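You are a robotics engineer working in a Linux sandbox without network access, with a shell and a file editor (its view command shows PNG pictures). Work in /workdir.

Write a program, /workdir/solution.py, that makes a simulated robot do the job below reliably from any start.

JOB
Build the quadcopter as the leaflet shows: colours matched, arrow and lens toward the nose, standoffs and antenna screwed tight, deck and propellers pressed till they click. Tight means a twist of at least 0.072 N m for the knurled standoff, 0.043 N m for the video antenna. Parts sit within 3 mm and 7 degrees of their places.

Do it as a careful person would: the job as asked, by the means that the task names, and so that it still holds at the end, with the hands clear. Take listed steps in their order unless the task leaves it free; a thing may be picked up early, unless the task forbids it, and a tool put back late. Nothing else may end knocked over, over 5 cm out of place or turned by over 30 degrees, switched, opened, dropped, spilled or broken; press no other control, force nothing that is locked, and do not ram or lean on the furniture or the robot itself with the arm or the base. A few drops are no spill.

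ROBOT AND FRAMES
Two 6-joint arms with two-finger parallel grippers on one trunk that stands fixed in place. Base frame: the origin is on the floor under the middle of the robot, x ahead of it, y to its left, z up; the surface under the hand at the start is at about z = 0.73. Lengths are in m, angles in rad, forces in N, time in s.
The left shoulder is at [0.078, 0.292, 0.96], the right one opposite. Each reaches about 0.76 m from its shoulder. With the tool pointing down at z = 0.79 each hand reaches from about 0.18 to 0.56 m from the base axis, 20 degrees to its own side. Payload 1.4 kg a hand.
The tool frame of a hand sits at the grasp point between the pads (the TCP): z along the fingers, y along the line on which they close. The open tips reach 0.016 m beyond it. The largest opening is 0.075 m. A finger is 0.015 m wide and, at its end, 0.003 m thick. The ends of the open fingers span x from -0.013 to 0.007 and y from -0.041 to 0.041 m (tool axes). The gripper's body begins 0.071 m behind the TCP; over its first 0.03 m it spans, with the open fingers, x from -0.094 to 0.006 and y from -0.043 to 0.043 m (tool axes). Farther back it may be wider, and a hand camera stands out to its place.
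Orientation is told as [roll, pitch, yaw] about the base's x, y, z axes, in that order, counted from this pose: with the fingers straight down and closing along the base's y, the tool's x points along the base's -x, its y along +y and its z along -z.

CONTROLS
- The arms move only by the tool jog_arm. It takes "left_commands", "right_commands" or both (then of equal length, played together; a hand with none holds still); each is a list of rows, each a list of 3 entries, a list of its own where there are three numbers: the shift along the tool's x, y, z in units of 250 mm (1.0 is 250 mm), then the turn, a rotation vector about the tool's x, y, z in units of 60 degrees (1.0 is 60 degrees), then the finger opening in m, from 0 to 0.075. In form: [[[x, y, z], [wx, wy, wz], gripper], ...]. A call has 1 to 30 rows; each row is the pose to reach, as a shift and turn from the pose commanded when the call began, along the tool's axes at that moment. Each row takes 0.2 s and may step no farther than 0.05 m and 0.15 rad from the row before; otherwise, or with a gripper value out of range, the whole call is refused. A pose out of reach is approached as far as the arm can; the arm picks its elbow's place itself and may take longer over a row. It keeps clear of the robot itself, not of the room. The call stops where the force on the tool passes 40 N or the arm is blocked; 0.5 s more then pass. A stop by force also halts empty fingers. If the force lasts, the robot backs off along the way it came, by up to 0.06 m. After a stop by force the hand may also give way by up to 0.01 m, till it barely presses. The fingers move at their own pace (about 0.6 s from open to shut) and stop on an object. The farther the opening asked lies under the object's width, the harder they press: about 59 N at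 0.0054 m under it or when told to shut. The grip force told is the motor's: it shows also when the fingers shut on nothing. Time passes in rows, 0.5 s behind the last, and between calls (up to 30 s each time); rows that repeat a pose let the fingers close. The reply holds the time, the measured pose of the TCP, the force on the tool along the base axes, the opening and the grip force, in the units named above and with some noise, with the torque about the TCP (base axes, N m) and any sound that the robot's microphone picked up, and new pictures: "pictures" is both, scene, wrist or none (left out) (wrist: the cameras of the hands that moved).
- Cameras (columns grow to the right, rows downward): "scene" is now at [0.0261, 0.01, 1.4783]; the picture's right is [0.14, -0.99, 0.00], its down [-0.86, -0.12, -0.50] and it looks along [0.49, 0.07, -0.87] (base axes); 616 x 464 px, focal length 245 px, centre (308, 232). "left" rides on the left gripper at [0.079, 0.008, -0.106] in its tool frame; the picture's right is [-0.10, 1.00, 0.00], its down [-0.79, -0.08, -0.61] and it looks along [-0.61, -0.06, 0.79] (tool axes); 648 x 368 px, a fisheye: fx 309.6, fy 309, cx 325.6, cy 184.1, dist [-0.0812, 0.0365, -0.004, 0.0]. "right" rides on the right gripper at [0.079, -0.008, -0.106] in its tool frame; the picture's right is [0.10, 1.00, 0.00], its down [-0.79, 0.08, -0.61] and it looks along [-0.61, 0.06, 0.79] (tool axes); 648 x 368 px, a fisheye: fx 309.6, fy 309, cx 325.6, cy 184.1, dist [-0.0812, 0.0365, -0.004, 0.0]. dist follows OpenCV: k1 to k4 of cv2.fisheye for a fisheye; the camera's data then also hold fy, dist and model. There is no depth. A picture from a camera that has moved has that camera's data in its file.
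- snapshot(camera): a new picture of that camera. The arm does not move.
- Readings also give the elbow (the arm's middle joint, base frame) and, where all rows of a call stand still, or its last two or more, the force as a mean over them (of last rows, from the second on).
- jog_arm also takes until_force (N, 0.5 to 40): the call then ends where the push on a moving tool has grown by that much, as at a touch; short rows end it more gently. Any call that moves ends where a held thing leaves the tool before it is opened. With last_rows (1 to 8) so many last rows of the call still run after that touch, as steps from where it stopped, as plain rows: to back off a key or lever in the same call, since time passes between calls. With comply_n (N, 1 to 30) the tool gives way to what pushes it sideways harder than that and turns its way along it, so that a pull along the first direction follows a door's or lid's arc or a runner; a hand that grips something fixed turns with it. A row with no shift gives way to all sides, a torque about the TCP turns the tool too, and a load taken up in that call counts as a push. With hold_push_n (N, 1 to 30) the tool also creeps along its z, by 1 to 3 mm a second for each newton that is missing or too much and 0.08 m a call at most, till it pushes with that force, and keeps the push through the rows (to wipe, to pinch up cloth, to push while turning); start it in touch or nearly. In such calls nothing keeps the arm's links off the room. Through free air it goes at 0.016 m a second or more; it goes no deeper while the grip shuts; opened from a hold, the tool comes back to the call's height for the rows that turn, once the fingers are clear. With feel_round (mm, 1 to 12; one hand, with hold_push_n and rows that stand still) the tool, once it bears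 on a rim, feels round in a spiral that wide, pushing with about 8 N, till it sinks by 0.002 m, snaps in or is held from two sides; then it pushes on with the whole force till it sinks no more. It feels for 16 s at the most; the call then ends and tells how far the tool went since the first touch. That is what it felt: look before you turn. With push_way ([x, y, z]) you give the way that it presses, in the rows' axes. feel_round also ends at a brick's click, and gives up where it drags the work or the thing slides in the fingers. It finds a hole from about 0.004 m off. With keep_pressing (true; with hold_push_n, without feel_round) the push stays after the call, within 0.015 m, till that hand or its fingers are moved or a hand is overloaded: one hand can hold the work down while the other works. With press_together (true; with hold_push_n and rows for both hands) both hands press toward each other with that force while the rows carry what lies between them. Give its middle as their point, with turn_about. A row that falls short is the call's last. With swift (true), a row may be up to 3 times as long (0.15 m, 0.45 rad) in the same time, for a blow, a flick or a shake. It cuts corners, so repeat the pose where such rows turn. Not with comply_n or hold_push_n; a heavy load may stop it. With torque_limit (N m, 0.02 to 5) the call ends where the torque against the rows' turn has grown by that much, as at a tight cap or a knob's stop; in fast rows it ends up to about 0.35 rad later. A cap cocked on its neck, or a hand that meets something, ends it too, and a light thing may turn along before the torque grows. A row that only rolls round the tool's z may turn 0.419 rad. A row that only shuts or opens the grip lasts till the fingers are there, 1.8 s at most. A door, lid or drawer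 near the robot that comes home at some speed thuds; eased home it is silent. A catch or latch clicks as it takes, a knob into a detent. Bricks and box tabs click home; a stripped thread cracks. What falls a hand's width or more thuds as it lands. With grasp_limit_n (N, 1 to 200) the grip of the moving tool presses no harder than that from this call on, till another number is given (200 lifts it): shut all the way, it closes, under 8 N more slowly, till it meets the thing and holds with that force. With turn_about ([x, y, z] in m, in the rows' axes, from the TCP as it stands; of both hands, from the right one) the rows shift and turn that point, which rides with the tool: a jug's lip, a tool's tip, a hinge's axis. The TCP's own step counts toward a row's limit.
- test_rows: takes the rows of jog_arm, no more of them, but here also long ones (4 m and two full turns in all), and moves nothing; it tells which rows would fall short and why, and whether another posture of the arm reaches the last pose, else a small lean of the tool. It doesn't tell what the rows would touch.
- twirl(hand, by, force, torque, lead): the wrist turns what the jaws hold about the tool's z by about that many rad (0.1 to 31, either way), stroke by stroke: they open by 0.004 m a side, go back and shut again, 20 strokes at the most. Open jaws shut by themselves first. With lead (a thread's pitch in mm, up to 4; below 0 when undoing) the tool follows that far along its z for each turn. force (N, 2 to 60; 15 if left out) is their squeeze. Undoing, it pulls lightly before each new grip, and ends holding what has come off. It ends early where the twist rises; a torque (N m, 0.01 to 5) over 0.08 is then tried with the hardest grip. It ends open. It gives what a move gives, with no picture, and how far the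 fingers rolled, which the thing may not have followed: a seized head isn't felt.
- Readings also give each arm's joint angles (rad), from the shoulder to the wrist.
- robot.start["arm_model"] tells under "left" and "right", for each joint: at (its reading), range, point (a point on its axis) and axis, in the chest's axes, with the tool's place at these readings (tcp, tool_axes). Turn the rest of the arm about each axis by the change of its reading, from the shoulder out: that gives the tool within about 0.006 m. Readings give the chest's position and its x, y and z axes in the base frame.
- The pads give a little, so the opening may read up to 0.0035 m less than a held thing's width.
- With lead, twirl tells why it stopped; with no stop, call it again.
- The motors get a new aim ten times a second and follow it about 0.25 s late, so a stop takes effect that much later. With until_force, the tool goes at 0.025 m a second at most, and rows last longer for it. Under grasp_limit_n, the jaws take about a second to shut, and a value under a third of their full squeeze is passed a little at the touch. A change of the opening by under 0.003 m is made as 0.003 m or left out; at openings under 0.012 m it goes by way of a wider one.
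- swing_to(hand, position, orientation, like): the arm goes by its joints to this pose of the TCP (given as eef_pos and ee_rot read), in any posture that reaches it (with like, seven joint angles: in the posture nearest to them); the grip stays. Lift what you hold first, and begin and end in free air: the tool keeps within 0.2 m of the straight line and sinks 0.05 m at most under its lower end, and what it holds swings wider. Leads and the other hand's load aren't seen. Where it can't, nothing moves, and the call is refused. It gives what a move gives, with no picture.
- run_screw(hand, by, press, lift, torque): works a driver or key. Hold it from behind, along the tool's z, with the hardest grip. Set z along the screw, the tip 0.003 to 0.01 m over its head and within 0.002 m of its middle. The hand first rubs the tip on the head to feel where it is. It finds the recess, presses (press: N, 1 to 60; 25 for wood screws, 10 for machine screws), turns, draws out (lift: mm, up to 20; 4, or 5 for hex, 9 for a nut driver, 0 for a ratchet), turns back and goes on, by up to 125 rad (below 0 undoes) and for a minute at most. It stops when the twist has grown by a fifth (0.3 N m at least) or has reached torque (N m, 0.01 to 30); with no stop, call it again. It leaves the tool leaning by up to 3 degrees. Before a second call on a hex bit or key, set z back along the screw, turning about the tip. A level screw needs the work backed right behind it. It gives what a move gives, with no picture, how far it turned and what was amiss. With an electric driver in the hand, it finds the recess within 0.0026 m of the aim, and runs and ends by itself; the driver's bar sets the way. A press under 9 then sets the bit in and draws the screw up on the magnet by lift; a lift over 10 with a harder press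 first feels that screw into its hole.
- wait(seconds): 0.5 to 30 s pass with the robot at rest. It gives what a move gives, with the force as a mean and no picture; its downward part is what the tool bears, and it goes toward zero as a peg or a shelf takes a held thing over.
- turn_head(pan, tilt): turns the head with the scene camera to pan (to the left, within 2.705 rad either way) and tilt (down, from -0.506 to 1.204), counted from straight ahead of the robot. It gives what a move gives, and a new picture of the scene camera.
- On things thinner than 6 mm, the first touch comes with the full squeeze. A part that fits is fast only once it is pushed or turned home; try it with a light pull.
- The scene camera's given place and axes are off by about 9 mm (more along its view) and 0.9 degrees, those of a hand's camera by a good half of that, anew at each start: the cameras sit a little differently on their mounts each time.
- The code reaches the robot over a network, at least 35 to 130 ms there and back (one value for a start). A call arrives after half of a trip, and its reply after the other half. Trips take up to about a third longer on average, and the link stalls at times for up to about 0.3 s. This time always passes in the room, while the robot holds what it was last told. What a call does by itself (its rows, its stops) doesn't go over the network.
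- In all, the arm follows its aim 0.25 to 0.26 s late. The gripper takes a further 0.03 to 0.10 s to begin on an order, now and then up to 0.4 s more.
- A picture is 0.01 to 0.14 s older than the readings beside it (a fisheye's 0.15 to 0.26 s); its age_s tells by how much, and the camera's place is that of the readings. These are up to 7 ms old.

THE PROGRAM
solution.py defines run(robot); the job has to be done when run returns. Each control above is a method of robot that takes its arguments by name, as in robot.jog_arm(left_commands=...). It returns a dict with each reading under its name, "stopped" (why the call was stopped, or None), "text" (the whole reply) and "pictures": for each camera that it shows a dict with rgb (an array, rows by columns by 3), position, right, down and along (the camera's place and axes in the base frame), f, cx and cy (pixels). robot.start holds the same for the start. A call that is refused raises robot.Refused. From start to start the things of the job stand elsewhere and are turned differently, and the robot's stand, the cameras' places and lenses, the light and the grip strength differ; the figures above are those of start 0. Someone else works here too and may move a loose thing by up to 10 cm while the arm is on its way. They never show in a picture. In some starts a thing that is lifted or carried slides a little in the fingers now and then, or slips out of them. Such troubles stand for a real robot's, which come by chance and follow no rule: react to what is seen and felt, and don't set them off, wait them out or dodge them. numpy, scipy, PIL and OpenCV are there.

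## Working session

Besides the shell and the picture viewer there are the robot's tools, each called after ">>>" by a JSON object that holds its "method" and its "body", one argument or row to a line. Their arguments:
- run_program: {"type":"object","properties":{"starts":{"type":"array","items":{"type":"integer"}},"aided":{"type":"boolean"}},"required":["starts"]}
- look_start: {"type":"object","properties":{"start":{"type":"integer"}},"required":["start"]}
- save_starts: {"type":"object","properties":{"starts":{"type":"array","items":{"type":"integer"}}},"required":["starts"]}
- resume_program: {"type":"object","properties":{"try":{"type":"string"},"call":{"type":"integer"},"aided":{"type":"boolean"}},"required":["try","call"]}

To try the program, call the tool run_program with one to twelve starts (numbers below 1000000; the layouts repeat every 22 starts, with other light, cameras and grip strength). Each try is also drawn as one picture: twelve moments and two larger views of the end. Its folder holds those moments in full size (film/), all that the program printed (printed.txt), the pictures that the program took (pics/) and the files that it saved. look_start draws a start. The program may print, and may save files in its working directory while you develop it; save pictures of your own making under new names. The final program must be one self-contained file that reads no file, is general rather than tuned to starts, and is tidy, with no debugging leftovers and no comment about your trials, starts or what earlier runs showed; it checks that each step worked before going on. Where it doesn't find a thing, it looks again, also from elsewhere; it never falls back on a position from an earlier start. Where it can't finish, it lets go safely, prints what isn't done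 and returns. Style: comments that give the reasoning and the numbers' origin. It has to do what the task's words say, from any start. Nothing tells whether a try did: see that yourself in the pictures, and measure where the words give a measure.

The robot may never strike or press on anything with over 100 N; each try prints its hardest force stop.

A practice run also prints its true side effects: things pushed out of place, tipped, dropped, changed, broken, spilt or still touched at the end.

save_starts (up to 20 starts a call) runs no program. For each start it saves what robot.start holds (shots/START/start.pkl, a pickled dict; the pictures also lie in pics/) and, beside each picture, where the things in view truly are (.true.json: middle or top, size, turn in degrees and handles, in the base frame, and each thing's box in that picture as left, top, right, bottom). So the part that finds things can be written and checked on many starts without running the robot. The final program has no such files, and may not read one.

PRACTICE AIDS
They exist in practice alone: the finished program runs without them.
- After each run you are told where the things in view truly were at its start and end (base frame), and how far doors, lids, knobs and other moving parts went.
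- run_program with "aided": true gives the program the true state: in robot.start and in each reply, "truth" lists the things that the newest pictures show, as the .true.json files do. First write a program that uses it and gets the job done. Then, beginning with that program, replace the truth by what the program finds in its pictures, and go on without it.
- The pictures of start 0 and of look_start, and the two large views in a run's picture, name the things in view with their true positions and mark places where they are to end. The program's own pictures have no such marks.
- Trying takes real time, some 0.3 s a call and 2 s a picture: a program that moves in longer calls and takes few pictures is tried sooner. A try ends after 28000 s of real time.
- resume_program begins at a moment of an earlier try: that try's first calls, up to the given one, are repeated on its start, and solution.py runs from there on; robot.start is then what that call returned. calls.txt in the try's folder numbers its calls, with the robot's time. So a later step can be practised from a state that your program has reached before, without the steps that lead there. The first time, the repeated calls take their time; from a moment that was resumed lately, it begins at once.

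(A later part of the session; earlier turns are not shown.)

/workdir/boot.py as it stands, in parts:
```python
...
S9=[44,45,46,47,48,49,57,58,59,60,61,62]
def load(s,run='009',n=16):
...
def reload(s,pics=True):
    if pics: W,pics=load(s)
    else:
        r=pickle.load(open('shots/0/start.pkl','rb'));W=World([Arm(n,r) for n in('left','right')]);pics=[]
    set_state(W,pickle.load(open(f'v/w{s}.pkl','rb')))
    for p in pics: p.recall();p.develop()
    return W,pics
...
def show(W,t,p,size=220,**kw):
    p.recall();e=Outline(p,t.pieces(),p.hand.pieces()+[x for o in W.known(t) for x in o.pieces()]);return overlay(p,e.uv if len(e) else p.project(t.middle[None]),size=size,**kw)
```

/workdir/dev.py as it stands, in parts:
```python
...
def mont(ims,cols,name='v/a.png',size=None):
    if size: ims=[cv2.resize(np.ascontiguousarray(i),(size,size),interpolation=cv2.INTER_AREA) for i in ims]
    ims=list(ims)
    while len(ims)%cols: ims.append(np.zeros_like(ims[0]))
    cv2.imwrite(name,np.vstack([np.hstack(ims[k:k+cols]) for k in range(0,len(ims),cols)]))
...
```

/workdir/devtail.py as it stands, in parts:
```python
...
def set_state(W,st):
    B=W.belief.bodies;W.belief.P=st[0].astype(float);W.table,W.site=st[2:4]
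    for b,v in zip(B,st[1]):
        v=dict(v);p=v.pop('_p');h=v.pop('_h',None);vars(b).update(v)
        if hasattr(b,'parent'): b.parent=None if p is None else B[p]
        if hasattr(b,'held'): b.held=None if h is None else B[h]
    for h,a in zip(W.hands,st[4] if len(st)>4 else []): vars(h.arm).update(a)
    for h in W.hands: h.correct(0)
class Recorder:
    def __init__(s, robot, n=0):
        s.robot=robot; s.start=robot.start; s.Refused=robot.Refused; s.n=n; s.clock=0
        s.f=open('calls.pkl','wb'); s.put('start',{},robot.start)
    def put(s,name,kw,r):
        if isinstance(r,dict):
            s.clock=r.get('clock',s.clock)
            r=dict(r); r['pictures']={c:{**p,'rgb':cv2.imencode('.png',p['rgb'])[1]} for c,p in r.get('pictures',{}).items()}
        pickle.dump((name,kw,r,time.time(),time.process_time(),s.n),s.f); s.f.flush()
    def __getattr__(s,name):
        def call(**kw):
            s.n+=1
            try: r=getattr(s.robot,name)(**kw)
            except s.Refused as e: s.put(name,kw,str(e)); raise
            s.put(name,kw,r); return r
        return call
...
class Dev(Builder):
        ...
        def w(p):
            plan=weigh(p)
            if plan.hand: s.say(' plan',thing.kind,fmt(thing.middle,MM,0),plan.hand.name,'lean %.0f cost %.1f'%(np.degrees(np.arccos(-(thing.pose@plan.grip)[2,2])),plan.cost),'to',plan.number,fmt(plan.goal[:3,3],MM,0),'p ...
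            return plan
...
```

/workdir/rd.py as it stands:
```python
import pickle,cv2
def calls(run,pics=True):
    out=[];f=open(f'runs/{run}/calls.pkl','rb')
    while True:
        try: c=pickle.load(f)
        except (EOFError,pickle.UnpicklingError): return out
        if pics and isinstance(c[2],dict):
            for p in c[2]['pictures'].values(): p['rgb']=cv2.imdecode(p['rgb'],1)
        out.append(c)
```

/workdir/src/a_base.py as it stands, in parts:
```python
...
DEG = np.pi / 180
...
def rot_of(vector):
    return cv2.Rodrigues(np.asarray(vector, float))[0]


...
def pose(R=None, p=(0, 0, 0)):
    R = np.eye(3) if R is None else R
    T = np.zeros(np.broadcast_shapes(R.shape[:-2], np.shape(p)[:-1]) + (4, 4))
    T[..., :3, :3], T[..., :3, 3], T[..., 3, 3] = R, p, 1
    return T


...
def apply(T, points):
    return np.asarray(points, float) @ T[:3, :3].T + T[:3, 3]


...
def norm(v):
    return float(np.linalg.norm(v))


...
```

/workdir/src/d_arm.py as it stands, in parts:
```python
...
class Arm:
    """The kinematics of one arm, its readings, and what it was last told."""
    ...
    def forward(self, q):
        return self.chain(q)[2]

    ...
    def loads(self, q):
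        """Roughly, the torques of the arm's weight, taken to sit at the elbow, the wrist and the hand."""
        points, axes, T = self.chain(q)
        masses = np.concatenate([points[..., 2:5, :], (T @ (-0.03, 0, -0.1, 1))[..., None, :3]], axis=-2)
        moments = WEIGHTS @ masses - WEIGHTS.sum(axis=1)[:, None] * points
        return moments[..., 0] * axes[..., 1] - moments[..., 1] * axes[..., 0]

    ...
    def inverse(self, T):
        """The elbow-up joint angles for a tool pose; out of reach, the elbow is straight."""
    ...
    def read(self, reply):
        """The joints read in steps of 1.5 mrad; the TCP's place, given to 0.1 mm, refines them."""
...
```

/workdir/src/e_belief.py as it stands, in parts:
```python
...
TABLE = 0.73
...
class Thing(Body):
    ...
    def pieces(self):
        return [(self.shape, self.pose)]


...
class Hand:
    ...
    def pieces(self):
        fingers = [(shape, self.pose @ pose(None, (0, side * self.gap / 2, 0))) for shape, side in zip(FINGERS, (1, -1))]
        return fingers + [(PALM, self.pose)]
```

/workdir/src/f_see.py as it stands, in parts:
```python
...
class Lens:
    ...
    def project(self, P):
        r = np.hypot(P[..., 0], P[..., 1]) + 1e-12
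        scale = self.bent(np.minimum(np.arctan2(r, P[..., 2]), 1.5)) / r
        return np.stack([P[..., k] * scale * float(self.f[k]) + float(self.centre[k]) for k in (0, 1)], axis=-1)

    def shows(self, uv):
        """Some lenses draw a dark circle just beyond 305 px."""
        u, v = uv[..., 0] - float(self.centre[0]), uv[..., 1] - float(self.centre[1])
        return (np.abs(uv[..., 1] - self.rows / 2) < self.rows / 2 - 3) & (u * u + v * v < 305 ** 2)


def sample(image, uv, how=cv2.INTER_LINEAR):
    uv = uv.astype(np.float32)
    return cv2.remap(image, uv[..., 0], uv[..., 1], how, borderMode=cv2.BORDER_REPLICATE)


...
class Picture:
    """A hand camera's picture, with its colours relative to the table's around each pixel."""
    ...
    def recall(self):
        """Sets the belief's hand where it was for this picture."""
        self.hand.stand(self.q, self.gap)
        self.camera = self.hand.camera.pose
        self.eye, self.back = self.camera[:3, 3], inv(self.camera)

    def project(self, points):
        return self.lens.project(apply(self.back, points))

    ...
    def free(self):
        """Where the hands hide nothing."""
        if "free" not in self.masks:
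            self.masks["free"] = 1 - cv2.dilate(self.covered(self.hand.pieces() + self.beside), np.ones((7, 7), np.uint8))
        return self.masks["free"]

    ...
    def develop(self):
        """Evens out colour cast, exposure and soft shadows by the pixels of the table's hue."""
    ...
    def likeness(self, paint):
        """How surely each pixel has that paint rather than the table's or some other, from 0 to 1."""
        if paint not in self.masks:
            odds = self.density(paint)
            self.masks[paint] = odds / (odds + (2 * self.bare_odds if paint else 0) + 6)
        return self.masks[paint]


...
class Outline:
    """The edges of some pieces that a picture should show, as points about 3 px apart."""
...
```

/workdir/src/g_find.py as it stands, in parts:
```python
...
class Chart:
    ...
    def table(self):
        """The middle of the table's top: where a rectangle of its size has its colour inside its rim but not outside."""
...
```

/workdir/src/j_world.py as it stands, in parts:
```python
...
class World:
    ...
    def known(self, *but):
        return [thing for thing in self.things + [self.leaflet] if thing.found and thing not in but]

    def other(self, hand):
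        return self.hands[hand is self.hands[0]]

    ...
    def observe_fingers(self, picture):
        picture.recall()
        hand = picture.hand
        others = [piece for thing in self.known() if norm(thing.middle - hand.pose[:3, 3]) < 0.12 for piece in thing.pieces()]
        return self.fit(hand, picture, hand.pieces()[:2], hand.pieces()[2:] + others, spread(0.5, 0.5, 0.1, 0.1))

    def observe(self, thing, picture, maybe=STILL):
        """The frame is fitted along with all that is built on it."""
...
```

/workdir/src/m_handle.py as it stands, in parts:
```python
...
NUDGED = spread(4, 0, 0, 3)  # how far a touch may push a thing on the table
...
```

View /workdir/runs/010_start58/film.png

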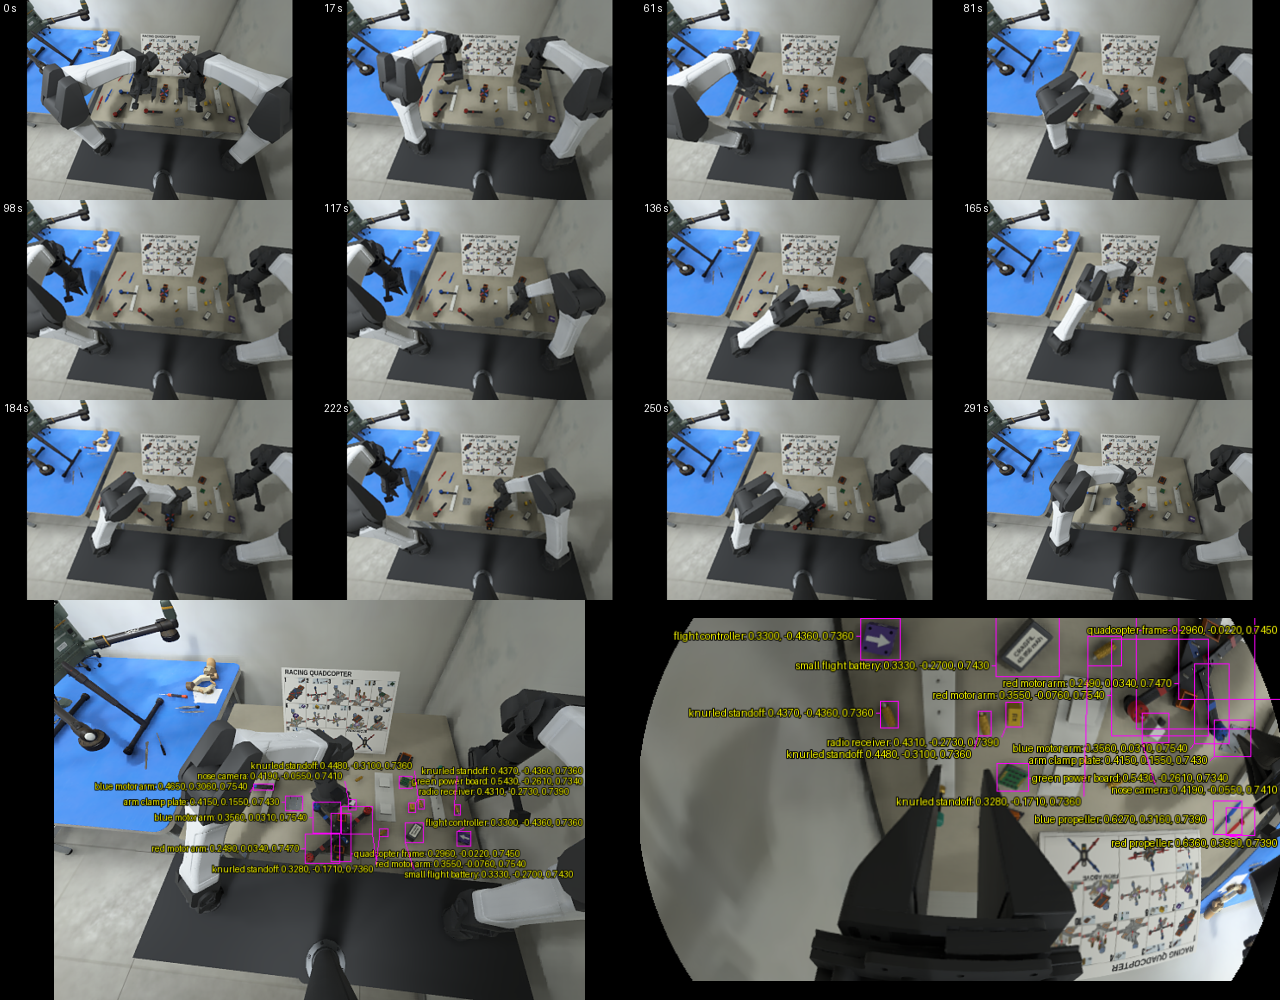

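```bash
cd /workdir && cat > tm.py <<'E'
import sys,collections
from rd import calls
for run in sys.argv[1:]:
    C=calls(run,False);T=collections.Counter();N=collections.Counter();R=collections.Counter();ck=C[0][2]['clock']
    for a,b in zip(C,C[1:]):
        cpu=b[4]-a[4];T[b[0]]+=b[3]-a[3]-cpu;N[b[0]]+=1;T['cpu']+=cpu
        if isinstance(b[2],dict) and 'clock' in b[2]: R[b[0]]+=b[2]['clock']-ck-min(cpu,30);ck=b[2]['clock']
    print(run,round(C[-1][3]-C[0][3]),{k:(N[k],round(v),round(R[k])) for k,v in T.items()})
E
./py tm.py 010_start58 010_start57 010_start62 010_start44; ls runs/010_start58/film; cat runs/010_start57/log.txt | tail -12;  tail -22 runs/010_start62/log.txt
```

```text
010_start58 606 {'jog_arm': (91, 392, 198), 'cpu': (0, 48, 0), 'wait': (42, 75, 46), 'snapshot': (42, 90, 0)}
010_start57 230 {'jog_arm': (27, 135, 58), 'cpu': (0, 37, 0), 'wait': (13, 16, 14), 'snapshot': (21, 41, 0)}
010_start62 269 {'jog_arm': (32, 163, 76), 'cpu': (0, 35, 0), 'wait': (17, 25, 19), 'snapshot': (21, 45, 0)}
010_start44 918 {'jog_arm': (158, 636, 289), 'cpu': (0, 61, 0), 'wait': (32, 61, 35), 'snapshot': (71, 161, 0)}
00_0s.png
01_17s.png
02_61s.png
03_81s.png
04_98s.png
05_117s.png
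06_136s.png
07_165s.png
08_184s.png
09_222s.png
10_250s.png
11_291s.png
48 85   look left gap 40.0 F [-0.1 0.2 -1.1]
49 85     fit fingers q0.89 n182  [0.0 0.0 0.0][0.0 0.0 0.0]
49 85     fit flight controller q0.82 n223  [1.3 0.5 -0.7][0.0 -0.4 -0.2]
49 85  plan power board [409 21 734] left lean 0 cost 5.2 to None [396 329 730] pad [0.0 0.0 9.9]
52 96   look left gap 42.8 F [-0.8 0.1 0.3]
53 96     fit fingers q0.87 n182  [0.0 0.0 0.0][0.0 -0.0 -0.0]
53 96     fit power board q0.65 n185 SHIFT [-2.7 -4.3 0.2][-0.1 0.2 -0.6]
53 96  plan power board [413 18 734] left lean 0 cost 5.2 to None [396 329 730] pad [0.0 0.0 9.9]
54 99   look left gap 42.8 F [-2.5 2.3 0.3]
55 99     fit fingers q0.87 n182  [0.0 0.0 0.0][0.0 -0.0 0.0]
55 99     fit power board q0.65 n189 SHIFT [2.0 -1.5 0.1][-0.0 0.1 0.6]
61 107 TROUBLE the fingers missed the power board
32 29 STEP frame
32 29  plan receiver [314 -111 739] right lean 8 cost 4.7 to None [245 109 730] pad [-2.8 0.0 12.9]
35 73   look right gap 23.0 F [-0.6 -0.6 0.6]
36 73     fit fingers q0.85 n191  [0.0 0.0 0.0][-0.0 -0.0 0.0]
36 73     fit receiver q0.82 n63  [1.1 0.6 1.1][-0.1 0.2 0.6]
42 81  picked, gap 15.1 of 16.0
43 86   look right gap 15.1 F [-0.9 -2.0 0.3]
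44 86     fit fingers q0.79 n177  [0.0 0.0 0.0][-0.0 -0.0 -0.0]
44 86     fit receiver q0.71 n69  [-1.5 0.1 -0.6][0.6 -0.9 -0.5]
48 92   look right gap 20.2 F [0.0 0.3 -1.6]
49 92     fit fingers q0.83 n192  [0.0 0.0 0.0][-0.0 -0.0 -0.0]
49 92     fit receiver q0.85 n62  [1.2 0.2 1.6][0.1 -0.2 0.2]
49 92  plan frame [561 -84 746] left lean 30 cost 4.6 to 0 [300 -70 730] pad [0.0 60.0 24.4]
55 109   look left gap 36.0 F [-0.5 0.7 0.4]
56 109     fit fingers q0.72 n182  [0.0 0.0 0.0][0.0 -0.0 0.0]
56 109     fit frame q0.75 n787  [0.3 -4.6 -1.3][0.3 0.1 -0.1]
62 117  picked, gap 28.1 of 29.0
64 123   look left gap 28.1 F [-0.2 0.9 -0.3]
65 123     fit fingers q0.70 n171  [0.0 0.0 0.0][-0.0 0.0 0.0]
65 123     fit frame q0.68 n612  [-0.2 -1.0 -0.3][0.6 -0.1 0.6]
70 130   STOP stopped in row 2 (left hand): the held thing left the tool; the commanded pose is now the measured one
70 130 TROUBLE stopped in row 2 (left hand): the held thing left the tool; the commanded pose is now the measured one
```

```bash
cd /workdir && grep -v "fit fingers" runs/010_start44/log.txt | cut -c1-140 | tail -105
```

```text
162 250   look left gap 15.0 F [0.4 -2.1 8.1]
163 250     fit red arm q0.69 n194  [-0.1 0.0 0.1][-0.2 -0.0 -0.0]
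163 250     fit frame q0.77 n687 SHIFT [0.8 0.4 0.3][0.0 -0.0 -0.2]
163 250    off seat [-0.8 -1.2 17.4][0.2 -0.4 -0.1]
164 251   look left gap 15.0 F [-0.2 0.7 -0.3]
165 251     fit red arm q0.68 n205  [-0.2 -0.0 0.3][-0.2 -0.1 -0.1]
165 251     fit frame q0.76 n725  [0.0 0.5 -0.1][0.0 -0.0 -0.0]
165 251    off seat [-3.4 2.5 20.3][0.7 0.2 -0.1]
171 258   look left gap 15.0 F [-1.2 0.5 -0.5]
172 258     fit red arm q0.68 n190  [-0.0 -0.0 -0.0][0.0 0.0 -0.0]
172 258     fit frame q0.78 n720  [0.2 -0.1 -0.0][0.0 0.0 0.0]
172 258    off seat [-0.4 1.0 12.6][0.1 0.1 0.3]
173 260   look left gap 15.0 F [-1.1 1.1 2.6]
174 260     fit red arm q0.66 n175  [-0.1 -0.0 0.1][0.0 -0.0 -0.0]
174 260     fit frame q0.76 n782 SHIFT [-1.2 -0.9 -0.1][-0.0 0.0 0.2]
174 260    off seat [0.5 0.2 2.0][-0.1 -0.1 0.1]
177 264   look left gap 20.0 F [0.1 -0.3 -0.9]
178 264     fit frame q0.71 n864  [0.7 0.7 0.1][0.0 -0.1 -0.0]
178 264     fit red arm q0.61 n241  [-0.3 0.7 -0.1][-0.2 -0.3 0.1]
178 264 STEP blue arm
178 264  plan blue arm [350 380 748] left lean 0 cost 3.1 to 1 [342 7 730] pad [62.8 0.0 20.6]
180 274   look left gap 23.0 F [1.6 0.3 -1.0]
181 274     fit blue arm q0.79 n302  [-1.3 0.4 -1.1][0.0 -0.0 -0.1]
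186 281  picked, gap 15.0 of 15.9
188 286   look left gap 15.0 F [0.2 -0.2 0.0]
189 286     fit blue arm q0.74 n341  [-0.0 0.1 -0.9][0.1 0.1 -0.2]
189 286     fit frame q0.58 n852  [-0.9 0.2 -0.3][0.1 -0.1 0.3]
189 286    off seat [-0.3 -0.2 43.0][-0.0 -0.2 0.5]
190 288   look left gap 15.0 F [-0.8 -0.1 0.0]
191 288     fit blue arm q0.74 n329  [0.1 0.0 -0.2][0.0 -0.0 -0.0]
191 288     fit frame q0.60 n845  [-0.5 0.7 -0.2][0.1 -0.0 -0.0]
191 288    off seat [-2.9 2.2 17.3][0.4 0.4 0.0]
194 292   look left gap 15.0 F [-0.3 -0.8 0.4]
195 292     fit blue arm q0.76 n331  [-0.0 -0.0 -0.1][0.0 -0.0 0.0]
195 292     fit frame q0.59 n858  [-0.1 -0.3 0.1][0.0 -0.1 0.1]
195 292    off seat [-0.5 0.4 13.3][-0.0 -0.1 0.1]
196 294   look left gap 15.0 F [-1.6 1.0 4.8]
197 294     fit blue arm q0.72 n313  [-0.0 -0.1 -0.1][0.0 -0.1 0.0]
197 294     fit frame q0.59 n849  [-0.0 0.2 0.1][-0.0 0.1 -0.1]
197 294    off seat [-0.2 0.2 1.4][-0.1 -0.1 -0.2]
200 298   look left gap 20.0 F [-0.3 0.1 -0.8]
201 298     fit frame q0.56 n1170  [-0.7 0.3 -0.2][0.0 -0.1 -0.0]
201 298     fit blue arm q0.47 n187  [0.0 0.0 0.0][0.0 0.0 0.0]
201 298 STEP blue arm
201 298  plan blue arm [639 392 748] left lean 30 cost 3.9 to 0 [343 7 730] pad [62.8 0.0 20.6]
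202 304   look left gap 23.0 F [-0.5 -0.0 0.5]
203 304     fit blue arm q0.84 n317  [-1.2 -1.8 -0.4][0.1 0.0 0.1]
207 310  picked, gap 14.7 of 15.9
208 314   look left gap 14.7 F [1.8 -1.7 -1.0]
209 314     fit blue arm q0.80 n210  [-0.1 0.4 0.3][-0.4 -0.4 0.3]
209 314     fit frame q0.65 n1059  [-1.1 0.7 -0.5][-0.0 -0.1 -0.1]
209 314    off seat [-1.5 -0.6 38.5][0.6 -0.5 -0.5]
210 316   look left gap 14.7 F [0.0 0.1 0.3]
211 316     fit blue arm q0.81 n204  [-0.0 0.1 0.0][-0.2 0.0 0.1]
211 316     fit frame q0.62 n1248  [-0.1 0.5 -0.3][-0.0 0.1 -0.1]
211 316    off seat [-0.0 0.9 20.1][0.2 -0.1 0.2]
216 322   look left gap 14.7 F [0.2 -0.5 2.5]
217 322     fit blue arm q0.83 n202  [0.0 0.0 -0.1][-0.1 0.0 0.0]
217 322     fit frame q0.63 n1250  [0.1 0.1 0.1][-0.0 0.0 -0.0]
217 322    off seat [2.6 -0.9 16.4][-0.3 -0.4 0.1]
218 324   look left gap 14.7 F [-1.4 1.0 9.8]
219 324     fit blue arm q0.83 n200  [-0.0 0.0 -0.0][-0.1 0.0 0.0]
219 324     fit frame q0.63 n1249 SHIFT [1.5 -1.3 -0.4][-0.0 0.0 0.0]
219 324    off seat [3.1 -1.2 15.9][-0.2 -0.5 -0.1]
220 325   look left gap 14.7 F [2.0 -1.0 -1.9]
221 325     fit blue arm q0.81 n201  [-0.0 0.0 -0.0][-0.1 0.0 0.0]
221 325     fit frame q0.61 n1290 SHIFT [-1.0 -0.8 0.2][0.0 0.0 0.0]
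221 325    off seat [-1.5 1.6 17.4][0.3 0.3 0.0]
227 333   look left gap 14.7 F [-1.0 -0.3 3.8]
228 333     fit blue arm q0.82 n202  [-0.0 0.0 0.0][-0.0 0.0 0.0]
228 333     fit frame q0.63 n1262 SHIFT [-0.2 2.0 0.0][-0.1 0.0 -0.1]
228 333    off seat [1.1 -1.9 16.4][-0.0 -0.4 0.1]
229 335   look left gap 14.7 F [-1.6 0.8 10.1]
230 335     fit blue arm q0.83 n202  [-0.0 -0.0 -0.0][-0.0 0.0 -0.0]
230 335     fit frame q0.63 n1253  [-0.1 0.1 0.1][-0.0 0.0 -0.0]
230 335    off seat [1.6 -1.9 16.1][-0.4 -0.2 -0.3]
231 336   look left gap 14.7 F [2.1 -0.7 -1.6]
232 336     fit blue arm q0.82 n201  [-0.0 0.0 -0.0][-0.1 0.0 0.0]
232 336     fit frame q0.62 n1290  [-0.3 -0.0 -0.0][-0.0 -0.0 -0.0]
232 336    off seat [-0.9 1.2 17.0][0.2 0.2 0.3]
238 343   look left gap 14.7 F [-0.3 0.5 0.4]
239 343     fit blue arm q0.80 n197  [-0.0 0.0 -0.0][-0.0 0.0 0.0]
239 343     fit frame q0.61 n1295  [0.0 0.0 -0.0][-0.0 0.0 0.0]
239 343    off seat [-0.4 0.8 13.0][-0.2 -0.0 -0.2]
240 345   look left gap 14.7 F [-1.4 0.4 2.0]
241 345     fit blue arm q0.71 n177  [0.0 -0.0 -0.1][0.0 0.0 -0.0]
241 345     fit frame q0.60 n1354 SHIFT [0.9 -1.4 -0.4][0.0 0.0 0.2]
241 345    off seat [0.6 0.4 0.8][0.1 -0.3 0.1]
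244 350   look left gap 19.8 F [-0.1 -0.1 -1.1]
245 350     fit frame q0.67 n1105 SHIFT [-0.8 1.2 0.4][-0.0 -0.1 -0.2]
245 350     fit blue arm q0.77 n219  [-0.9 0.3 -0.5][-0.3 0.1 0.2]
245 350 STEP clamp plate
245 350  plan clamp plate [365 194 743] left lean 0 cost 3.3 to 0 [343 8 750] pad [0.0 0.0 6.5]
246 356   look left gap 64.6 F [0.1 -0.3 -0.1]
247 356     fit clamp plate q0.88 n287  [-1.8 -0.0 -0.1][-0.0 -0.2 -0.0]
253 364  picked, gap 56.8 of 58.0
255 375   look left gap 56.8 F [1.2 -0.3 0.7]
256 375     fit clamp plate q0.69 n365  [-0.7 -0.1 -0.1][0.8 0.9 0.5]
256 375     fit frame q0.51 n1257  [-1.2 -0.2 -0.5][-0.1 0.1 0.1]
256 375    off seat [-1.3 -0.3 35.8][1.1 -0.1 -0.3]
257 377   look left gap 56.8 F [0.5 -1.7 2.1]
258 377     fit clamp plate q0.69 n356  [0.0 0.0 -0.0][-0.2 0.0 -0.1]
258 377     fit frame q0.48 n1251  [0.0 0.0 0.0][0.0 0.0 0.0]
258 377     fit frame q0.48 n1251  [0.0 0.0 0.0][0.0 0.0 0.0]
258 377 TROUBLE the frame isn't where it was
```

```bash
cd /workdir && cat > lb.py <<'E'
# helpers for looking at logged runs
exec(open('boot.py').read())
exec(open('devtail.py').read().split('class Recorder')[0])
class Log:
    def __init__(s,run):
        s.run=run=glob.glob('runs/%s*'%run.replace('_','_start'))[0][5:];s.C={(c[5] if len(c)>5 else i):c for i,c in enumerate(calls(run,False))};s.S=[]
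        f=open(f'runs/{run}/states.pkl','rb')
        while True:
            try: s.S.append(pickle.load(f))
            except (EOFError,pickle.UnpicklingError): break
        s.W=World([Arm(n,s.C[min(s.C)][2]) for n in('left','right')])
    def at(s,n):
        c=[x for x in s.S if x[0]<=n][-1];set_state(s.W,c[2]);return s.W
    def look(s,n,fingers=True):
        "state at look n and its picture"
        c=[x for x in s.S if x[0]<=n and x[1].startswith('look')][-1];W=s.W;set_state(W,c[2]);h=W.hands[c[1]=='look right']
        d=dict(s.C[c[0]+1][2]['pictures'][h.name]);d['rgb']=cv2.imdecode(d['rgb'],1);p=Picture(h,d);p.beside=W.other(h).pieces();p.develop()
        if fingers: W.observe_fingers(p)
        return W,h,p
    def looks(s): return [x[0] for x in s.S if x[1].startswith('look')]
def full(p,W=None,things=(),sc=2,text=''):
    im=cv2.resize((255*(p.rgb[:,:,::-1]/255.)**.7).astype(np.uint8),None,fx=sc,fy=sc,interpolation=cv2.INTER_CUBIC)
    for t in things:
        e=Outline(p,t.pieces(),p.hand.pieces()+[x for o in W.known(t) for x in o.pieces()])
        for q in (e.uv+.5)*sc-.5: cv2.circle(im,(int(round(q[0]*16)),int(round(q[1]*16))),14,(0,255,0),-1,cv2.LINE_AA,4)
    im=np.ascontiguousarray(im[::-1,::-1]);cv2.putText(im,text,(3,14),0,.5,(0,255,255),1);return im
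E
cat > t4.py <<'E'
exec(open('lb.py').read())
ims=[]
for run,n in (('010_57',52),('010_57',54),('010_58',57),('010_58',64)):
    L=Log(run);W,h,p=L.look(n);t=min(W.known(),key=lambda t:norm(t.middle-h.pose[:3,3]));ims.append(show(W,t,p,320,half=45));W.observe(t,p,NUDGED);ims.append(show(W,t,p,320,half=45))
mont(ims,4)
ims=[]
for run,n in (('010_58',157),('010_58',171),('010_44',200),('010_44',257)):
    L=Log(run);W,h,p=L.look(n);print(W.table);ims.append(full(p,W,[W.frame]+[t for t in W.things if t.built],1))
mont(ims,2,'v/b.png')
E
./py t4.py
```

```text
[0.54 0.02 0.73]
[0.54 0.02 0.73]
[0.53 0.08 0.73]
[0.53 0.08 0.73]
```

View /workdir/v/a.png

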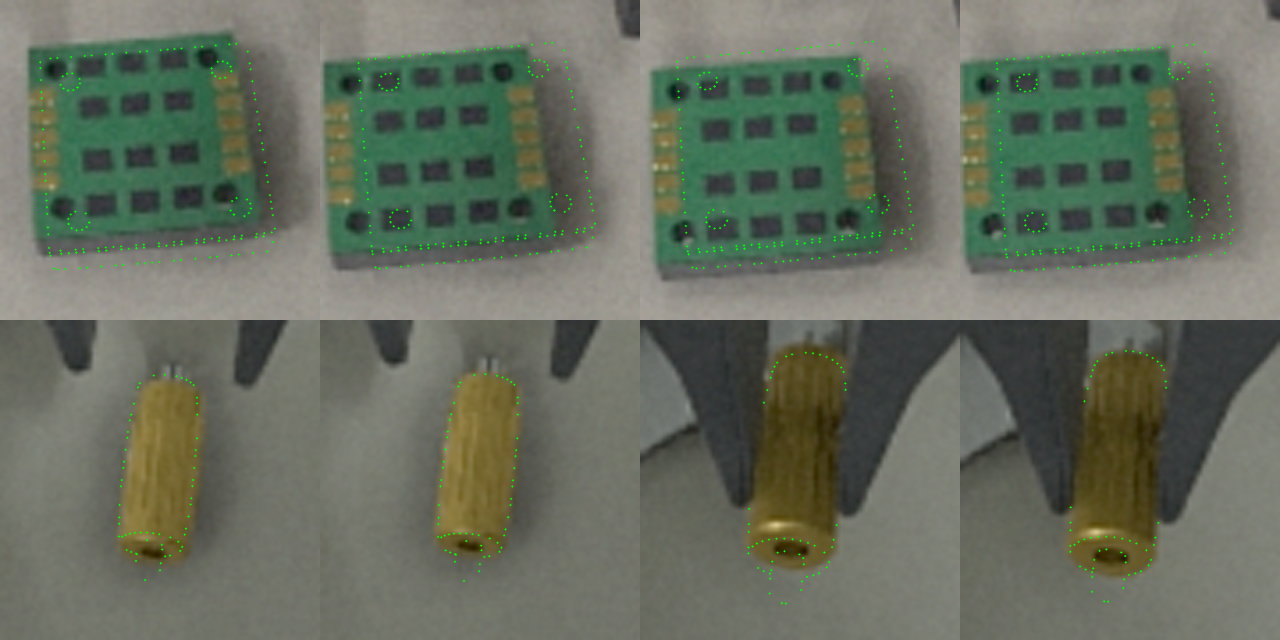

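View /workdir/v/b.png

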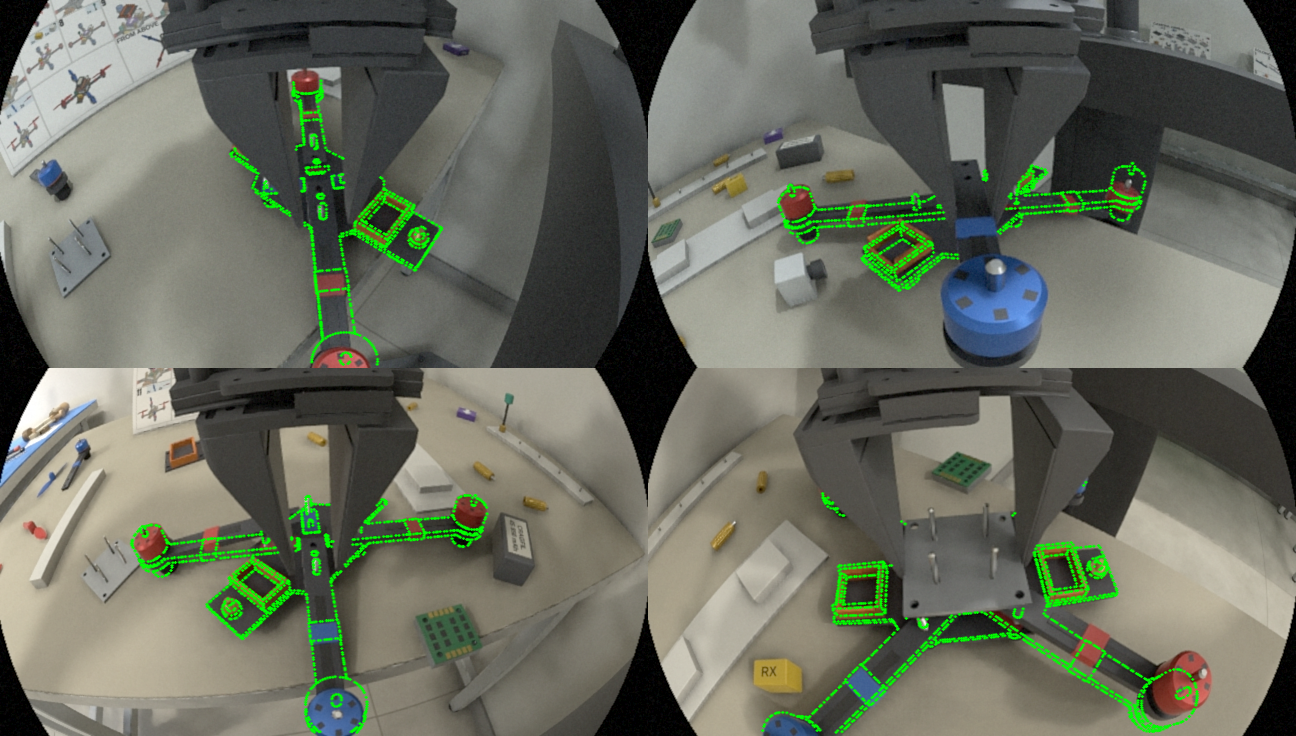

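```bash
cd /workdir && cat > t4.py <<'E'
exec(open('boot.py').read())
ims=[]
for s in S9:
    W,pics=reload(s);x,y=np.meshgrid(np.arange(.12,.36,.002),np.arange(-.62,.66,.002),indexing='ij');P=np.dstack([x,y,x*0+TABLE]);tot=0;wt=1e-6
    for p in pics:
        p.recall();Q=apply(p.back,P);uv=p.lens.project(Q);w=p.lens.shows(uv)*sample(p.free(),uv,cv2.INTER_NEAREST)*(0.16/(Q*Q).sum(2))**3
        tot=tot+w[...,None]*sample(p.rgb.astype(np.float32)/p.hand.white,uv);wt=wt+w
    im=np.clip(tot/wt[...,None],0,255).astype(np.uint8)[::-1,::-1,::-1].copy();r=int((.36-(W.table[0]-.352))/.002);im[r,::6]=(0,255,0)
    for k in (.2,.25): im[int((.36-k)/.002),::12]=(0,0,255)
    cv2.putText(im,'%d %.3f'%(s,min(apply(t.pose,t.shape.corners)[:,0].min() for t in W.known())),(3,14),0,.5,(0,255,255),1);ims.append(im)
mont(ims,2)
E
./py t4.py
```

```text
(no output)
```

View /workdir/v/a.png

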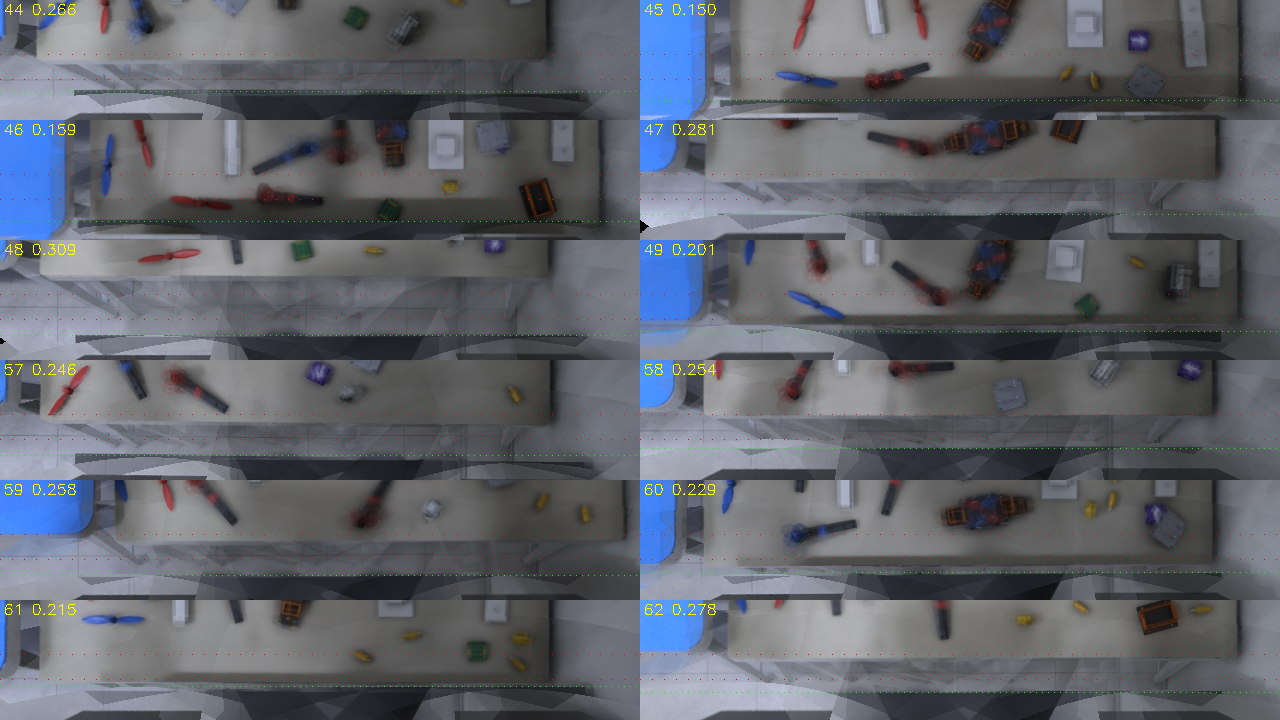

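```bash
cd /workdir && cat > t4.py <<'E'
exec(open('boot.py').read())
ims=[]
for s in S9:
    W,pics=reload(s);x,y=np.meshgrid(np.arange(.08,1.04,.002),np.arange(-.72,.72,.002),indexing='ij');P=np.dstack([x,y,x*0+TABLE]);tot=0;wt=1e-6
    for p in pics:
        p.recall();Q=apply(p.back,P);uv=p.lens.project(Q);w=p.lens.shows(uv)*sample(p.free(),uv,cv2.INTER_NEAREST)*(0.16/(Q*Q).sum(2))**3
        tot=tot+w[...,None]*np.dstack([sample(p.level,uv),sample(p.hue,uv),sample(p.likeness(0),uv)]);wt=wt+w
    im=tot/wt[...,None];pr=np.median(im[:,180:560],axis=1);o=np.zeros((160,480,3),np.uint8)
    for k,(sc,col) in enumerate(((60,(255,255,255)),(600,(0,0,255)),(600,(255,128,0)),(60,(0,255,0)))):
        cv2.polylines(o,[np.c_[np.arange(480),80-pr[:480,k]*sc].astype(np.int32)],False,col)
    for k in range(1,11): o[150:,int((k*.1-.08)/.002)]=255
    cv2.putText(o,'%d %.3f %.3f'%(s,min(apply(t.pose,t.shape.corners)[:,0].min() for t in W.known()),W.leaflet.pose[0,3]),(3,14),0,.5,(0,255,255),1);ims.append(o)
mont(ims,3)
E
./py t4.py
```

```text
(no output)
```

View /workdir/v/a.png

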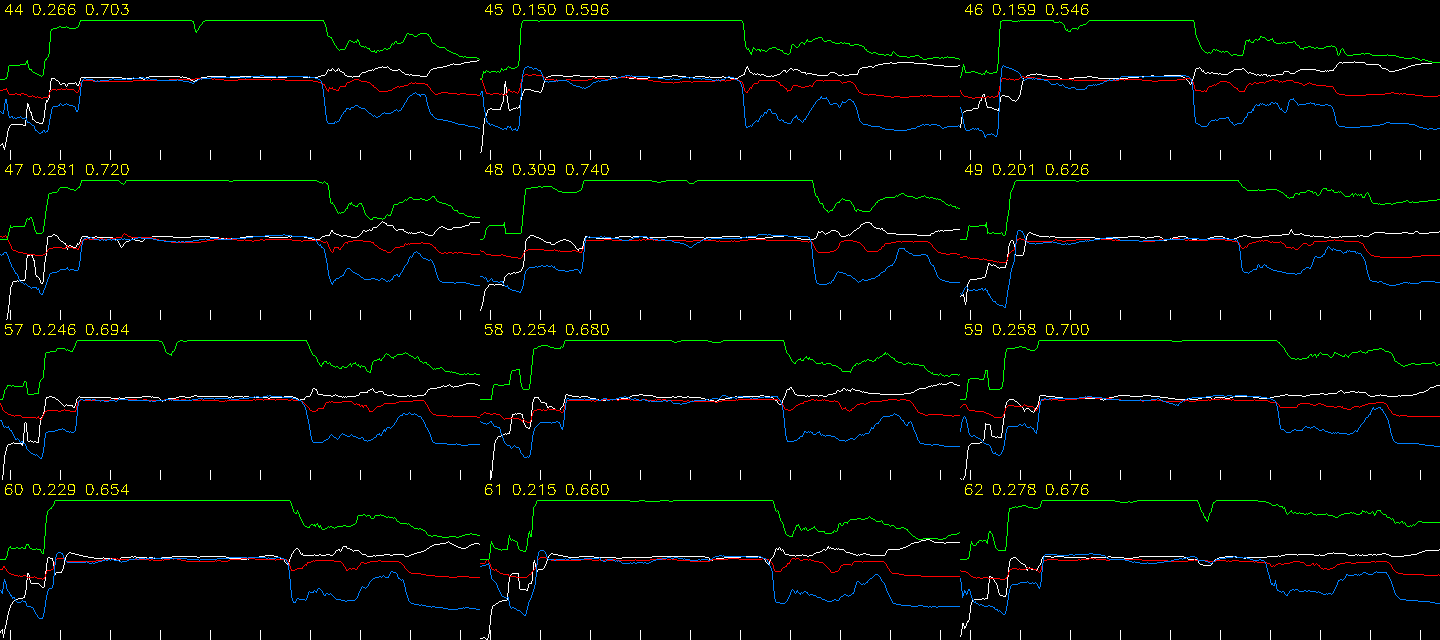

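```bash
cd /workdir && cat > mo.py <<'E'
exec(open('boot.py').read())
def track(run,name):
    C=calls(run,False);a=Arm(name,C[0][2]);cmd=a.forward(a.q);out=[];ok=True
    for i,c in enumerate(C[1:],1):
        if not isinstance(c[2],dict) or c[0]=='snapshot': continue
        q0=a.q;a.read(c[2]);rows=c[1].get(name+'_commands') if c[0]=='jog_arm' else None;aims=None
        if rows:
            Ts=np.array([cmd@pose(rot_of(np.array(w)*60*DEG),np.array(p)*.25) for p,w,g in rows]);cmd=Ts[-1];aims=a.inverse(Ts)
        if c[2].get('stopped') : break
        out.append(dict(n=i,call=c[0],aims=aims,aim=a.inverse(cmd),q0=q0,q=a.q,F=a.force,gap=a.gap,load=a.loads(a.q),t=c[2]['clock']))
    return a,out
if __name__=='__main__':
    a,o=track('010_start44','left')
    np.set_printoptions(precision=1,suppress=True,linewidth=200)
    last=o[0]['aim']
    for e in o:
        if 186<=e['n']<=240: print(e['n'],e['call'][:4],0 if e['aims'] is None else len(e['aims']),'daim',(e['aim']-last)*1e3,'dq',(e['q']-e['q0'])*1e3,'lag',(e['aim']-e['q'])*1e3,e['F'][2])
        last=e['aim']
E
./py mo.py | sed 's/  */ /g'
```

```text
186 wait 0 daim [0. 0. 0. 0. 0. 0.] dq [ 0.5 -0.7 0.1 -0.8 0.3 -0.1] lag [ 2.5 -14.3 -6.7 8.2 2.5 1.2] -1.12
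187 jog_ 18 daim [1135.2 20.5 -36.5 -66.9 85.7 677.3] dq [1138. -7.6 -38.8 -63.3 87. 674.1] lag [-0.3 13.8 -4.4 4.6 1.3 4.4] 0.5
188 wait 0 daim [0. 0. 0. 0. 0. 0.] dq [-0. 0.7 -0.5 0.3 -0.1 -0. ] lag [-0.3 13. -3.9 4.4 1.3 4.5] 0.03
190 jog_ 4 daim [ -8.7 49.9 34.5 -76.7 -13.5 -19.1] dq [ -3. 51.8 32.8 -74.4 -4.9 -10.1] lag [-5.9 11.2 -2.2 2. -7.2 -4.5] 0.0
192 jog_ 2 daim [ -2.5 1.6 -16.4 -4.2 0. -2.5] dq [-2.9 5.7 -7.8 -3.5 -2.5 -1.8] lag [ -5.5 7.1 -10.8 1.4 -4.7 -5.2] -0.3
193 jog_ 2 daim [ 7.6 -22. 13.5 0.2 11.4 -0.4] dq [ 1.6 -1.4 1.6 -3.6 3.1 -4.1] lag [ 0.4 -13.4 1.1 5.3 3.6 -1.5] -1.6
194 jog_ 4 daim [ 0.1 34. 5.6 -19.7 0. 10.2] dq [ 1.4 7.5 9.2 -19.1 2.3 6. ] lag [-0.9 13.1 -2.5 4.6 1.3 2.8] 0.4
196 jog_ 5 daim [ -6.2 35.7 10.5 -46.5 -11. -10.2] dq [ -2. 29.9 6.9 -35.5 -2.9 -5.9] lag [-5.1 18.8 1.1 -6.4 -6.8 -1.6] 4.8
198 jog_ 1 daim [0. 0. 0. 0. 0. 0.] dq [-0.3 0.3 -0. -0.1 0.2 -0. ] lag [-4.8 18.6 1.1 -6.2 -7. -1.5] 2.01
199 jog_ 5 daim [ -3.4 -131. -58.4 163.7 -0. -5. ] dq [ -7. -98.9 -46. 150.4 -4. -5.1] lag [ -1.2 -13.5 -11.2 7. -3. -1.5] -2.1
200 wait 0 daim [0. 0. 0. 0. 0. 0.] dq [ 0. 0.6 -1. 0.5 0. -0.1] lag [ -1.2 -14.1 -10.2 6.5 -3. -1.4] -0.78
202 jog_ 20 daim [-1017.7 531.5 -819.3 -128.5 -130.7 -827.5] dq [-1018.5 514.5 -841. -114.6 -127.2 -823.9] lag [-0.4 2.9 11.5 -7.4 -6.4 -5. ] 0.49
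204 jog_ 4 daim [ 12.7 57.9 55. -94.3 15.5 0.3] dq [ 7. 42.3 69.6 -105.6 5. -1. ] lag [ 5.4 18.4 -3.1 3.9 4. -3.6] 0.4
205 jog_ 3 daim [ 1.8 18.2 -15.1 -13.6 0.5 0. ] dq [ 4.6 22.3 -15.6 -11.3 3.1 -2. ] lag [ 2.6 14.3 -2.6 1.6 1.4 -1.6] 0.9
206 jog_ 1 daim [0. 0. 0. 0. 0. 0.] dq [-0.4 0.3 -0.2 -0.4 -0.9 2. ] lag [ 3. 14. -2.3 2. 2.3 -3.5] 1.32
207 jog_ 5 daim [ -0.3 -91.4 -51. 126.6 -0.1 -0.2] dq [ 0.4 -55.7 -49.6 134.2 -0.1 -4. ] lag [ 2.4 -21.7 -3.7 -5.7 2.2 0.2] -1.5
208 jog_ 18 daim [ 891.6 -357.5 601.6 -54.9 277.8 688.2] dq [ 894.7 -362.8 596.3 -58.9 273.8 683. ] lag [ -0.7 -16.5 1.5 -1.6 6.2 5.5] -1.01
210 jog_ 4 daim [-13.9 60.2 26.4 -66.1 -22. 3.1] dq [-12.3 32.3 25.7 -57.9 -12.6 7. ] lag [-2.3 11.4 2.3 -9.8 -3.1 1.5] 0.3
212 jog_ 2 daim [-0. 1.9 2.7 -6.8 -4.8 -9.7] dq [ 0.3 2.4 3.2 -6. -5.5 -6.9] lag [ -2.6 10.9 1.8 -10.6 -2.5 -1.3] 0.4
213 jog_ 2 daim [ 0. 0.8 -12.9 -0.6 -0. 10. ] dq [-0.5 4. -1.2 -4.7 -0.8 4.9] lag [-2. 7.7 -9.9 -6.5 -1.7 3.8] -0.4
214 jog_ 2 daim [ 0.1 -22.2 -0.4 9.8 12.3 -10.4] dq [-1.9 -0.7 -0.4 3.9 1. -4. ] lag [ -0. -13.7 -9.9 -0.6 9.6 -2.7] -1.0
215 jog_ 2 daim [ 6.6 -1.1 -0.5 -0. -0. 10. ] dq [ 4.4 -1.6 -0.1 -3.8 3.5 0.1] lag [ 2.2 -13.2 -10.4 3.2 6. 7.2] -1.5
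216 jog_ 4 daim [ -7.5 34.3 17.3 -25. -11.8 2.1] dq [ -4.9 4.5 0.7 -11.2 -3.3 3.8] lag [ -0.5 16.6 6.2 -10.6 -2.5 5.6] 2.5
218 jog_ 6 daim [ 7.3 30.6 11.7 -42.9 0. -0.1] dq [ 5.4 1.3 0.8 -3.6 1.8 0.2] lag [ 1.5 45.9 17.1 -49.9 -4.3 5.2] 9.8
220 jog_ 2 daim [ 4.1 -68.9 -12.4 69.3 0.4 4.4] dq [ 0.4 -4.4 0.5 18.5 -3.1 3. ] lag [ 5.1 -18.6 4.2 0.8 -0.8 6.6] -1.9
222 jog_ 2 daim [ -0.3 1.3 -16.9 -12. 0. -0.3] dq [ 2.7 -0.2 -2.4 -4.2 -1.5 -0.1] lag [ 2.1 -17.2 -10.4 -7. 0.8 6.3] -1.5
223 jog_ 2 daim [-7.2 -0.5 -0.6 10. 10.2 0.1] dq [-4.2 -0.5 -0.4 0.3 4.3 0.1] lag [ -0.9 -17.2 -10.7 2.7 6.7 6.3] -2.4
224 jog_ 2 daim [ 7.6 0.1 -0.5 0.9 -11.9 -0. ] dq [ 3.9 -1.1 -1. 3.6 -5. 2. ] lag [ 2.8 -15.9 -10.1 0. -0.3 4.2] -1.0
225 jog_ 2 daim [-7.6 21.8 -0.2 -9.8 11.9 -9.6] dq [-4. 0.2 0.6 -8.6 3. -3. ] lag [ -0.8 5.7 -10.9 -1.2 8.6 -2.4] 1.1
226 jog_ 2 daim [ 7.6 0.4 0.1 10. -11.9 10. ] dq [ 5.2 -0.3 0.1 5.2 -2.7 4.9] lag [ 1.6 6.4 -11. 3.6 -0.6 2.7] -0.8
227 jog_ 5 daim [ -7.5 12.9 17.7 -26.5 12. -9.8] dq [ -3.8 3.3 4.3 -10.7 6.9 -1.9] lag [ -2.1 16. 2.4 -12.2 4.4 -5.2] 3.8
229 jog_ 6 daim [ -3.7 27.4 17.3 -45.1 -12.6 -1.9] dq [-3.4 0.4 2.3 -6.9 -8.9 -7. ] lag [ -2.4 42.9 17.3 -50.4 0.7 -0. ] 10.1
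231 jog_ 2 daim [ 0.2 -67.7 -15. 70.3 12.4 10.1] dq [-1.7 -4.5 3.4 14.1 3.9 7. ] lag [ -0.5 -20.3 -1. 5.8 9.2 3. ] -1.6
233 jog_ 2 daim [ 6.5 -0.9 -11.9 -12.2 -12.5 -12.1] dq [ 4.1 -1.4 -2.1 -1.5 -2.4 -10. ] lag [ 1.9 -19.9 -10.7 -4.9 -0.9 0.9] -1.7
234 jog_ 2 daim [-7.6 -0.8 0.1 10. 11.9 14. ] dq [-3.2 -4.2 -0.4 2.3 8.8 13.9] lag [ -2.4 -16.5 -10.2 2.8 2.2 1. ] -1.2
235 jog_ 2 daim [ -0.1 22. -0.1 -9.9 -12. -14.4] dq [ 0.2 1.2 0. -4.2 -6.8 -12.9] lag [ -2.7 4.4 -10.3 -2.9 -3. -0.5] 0.0
236 jog_ 2 daim [ 0. 1.1 -0. 10. 0.1 13.4] dq [-0.5 -0.5 -0.9 6.4 -1.8 9. ] lag [-2.1 6. -9.5 0.7 -1.1 3.8] -0.2
237 jog_ 2 daim [ 7.6 1.4 12.9 -10. 11.8 -12.1] dq [ 3.7 0.2 3.6 -4.6 3.5 -3.1] lag [ 1.7 7.2 -0.2 -4.7 7.2 -5.1] -0.3
238 jog_ 5 daim [ -7.5 13.5 5.2 -17.1 -12. 0.1] dq [ -4.3 9. 11.2 -22.8 -5.3 -4. ] lag [-1.5 11.8 -6.2 0.9 0.5 -1. ] 0.4
240 jog_ 5 daim [ 7.9 30.9 10.5 -41.9 12.1 9.8] dq [ 6. 28.8 3. -31.3 8.6 5.1] lag [ 0.4 13.9 1.3 -9.7 4. 3.7] 2.0
```

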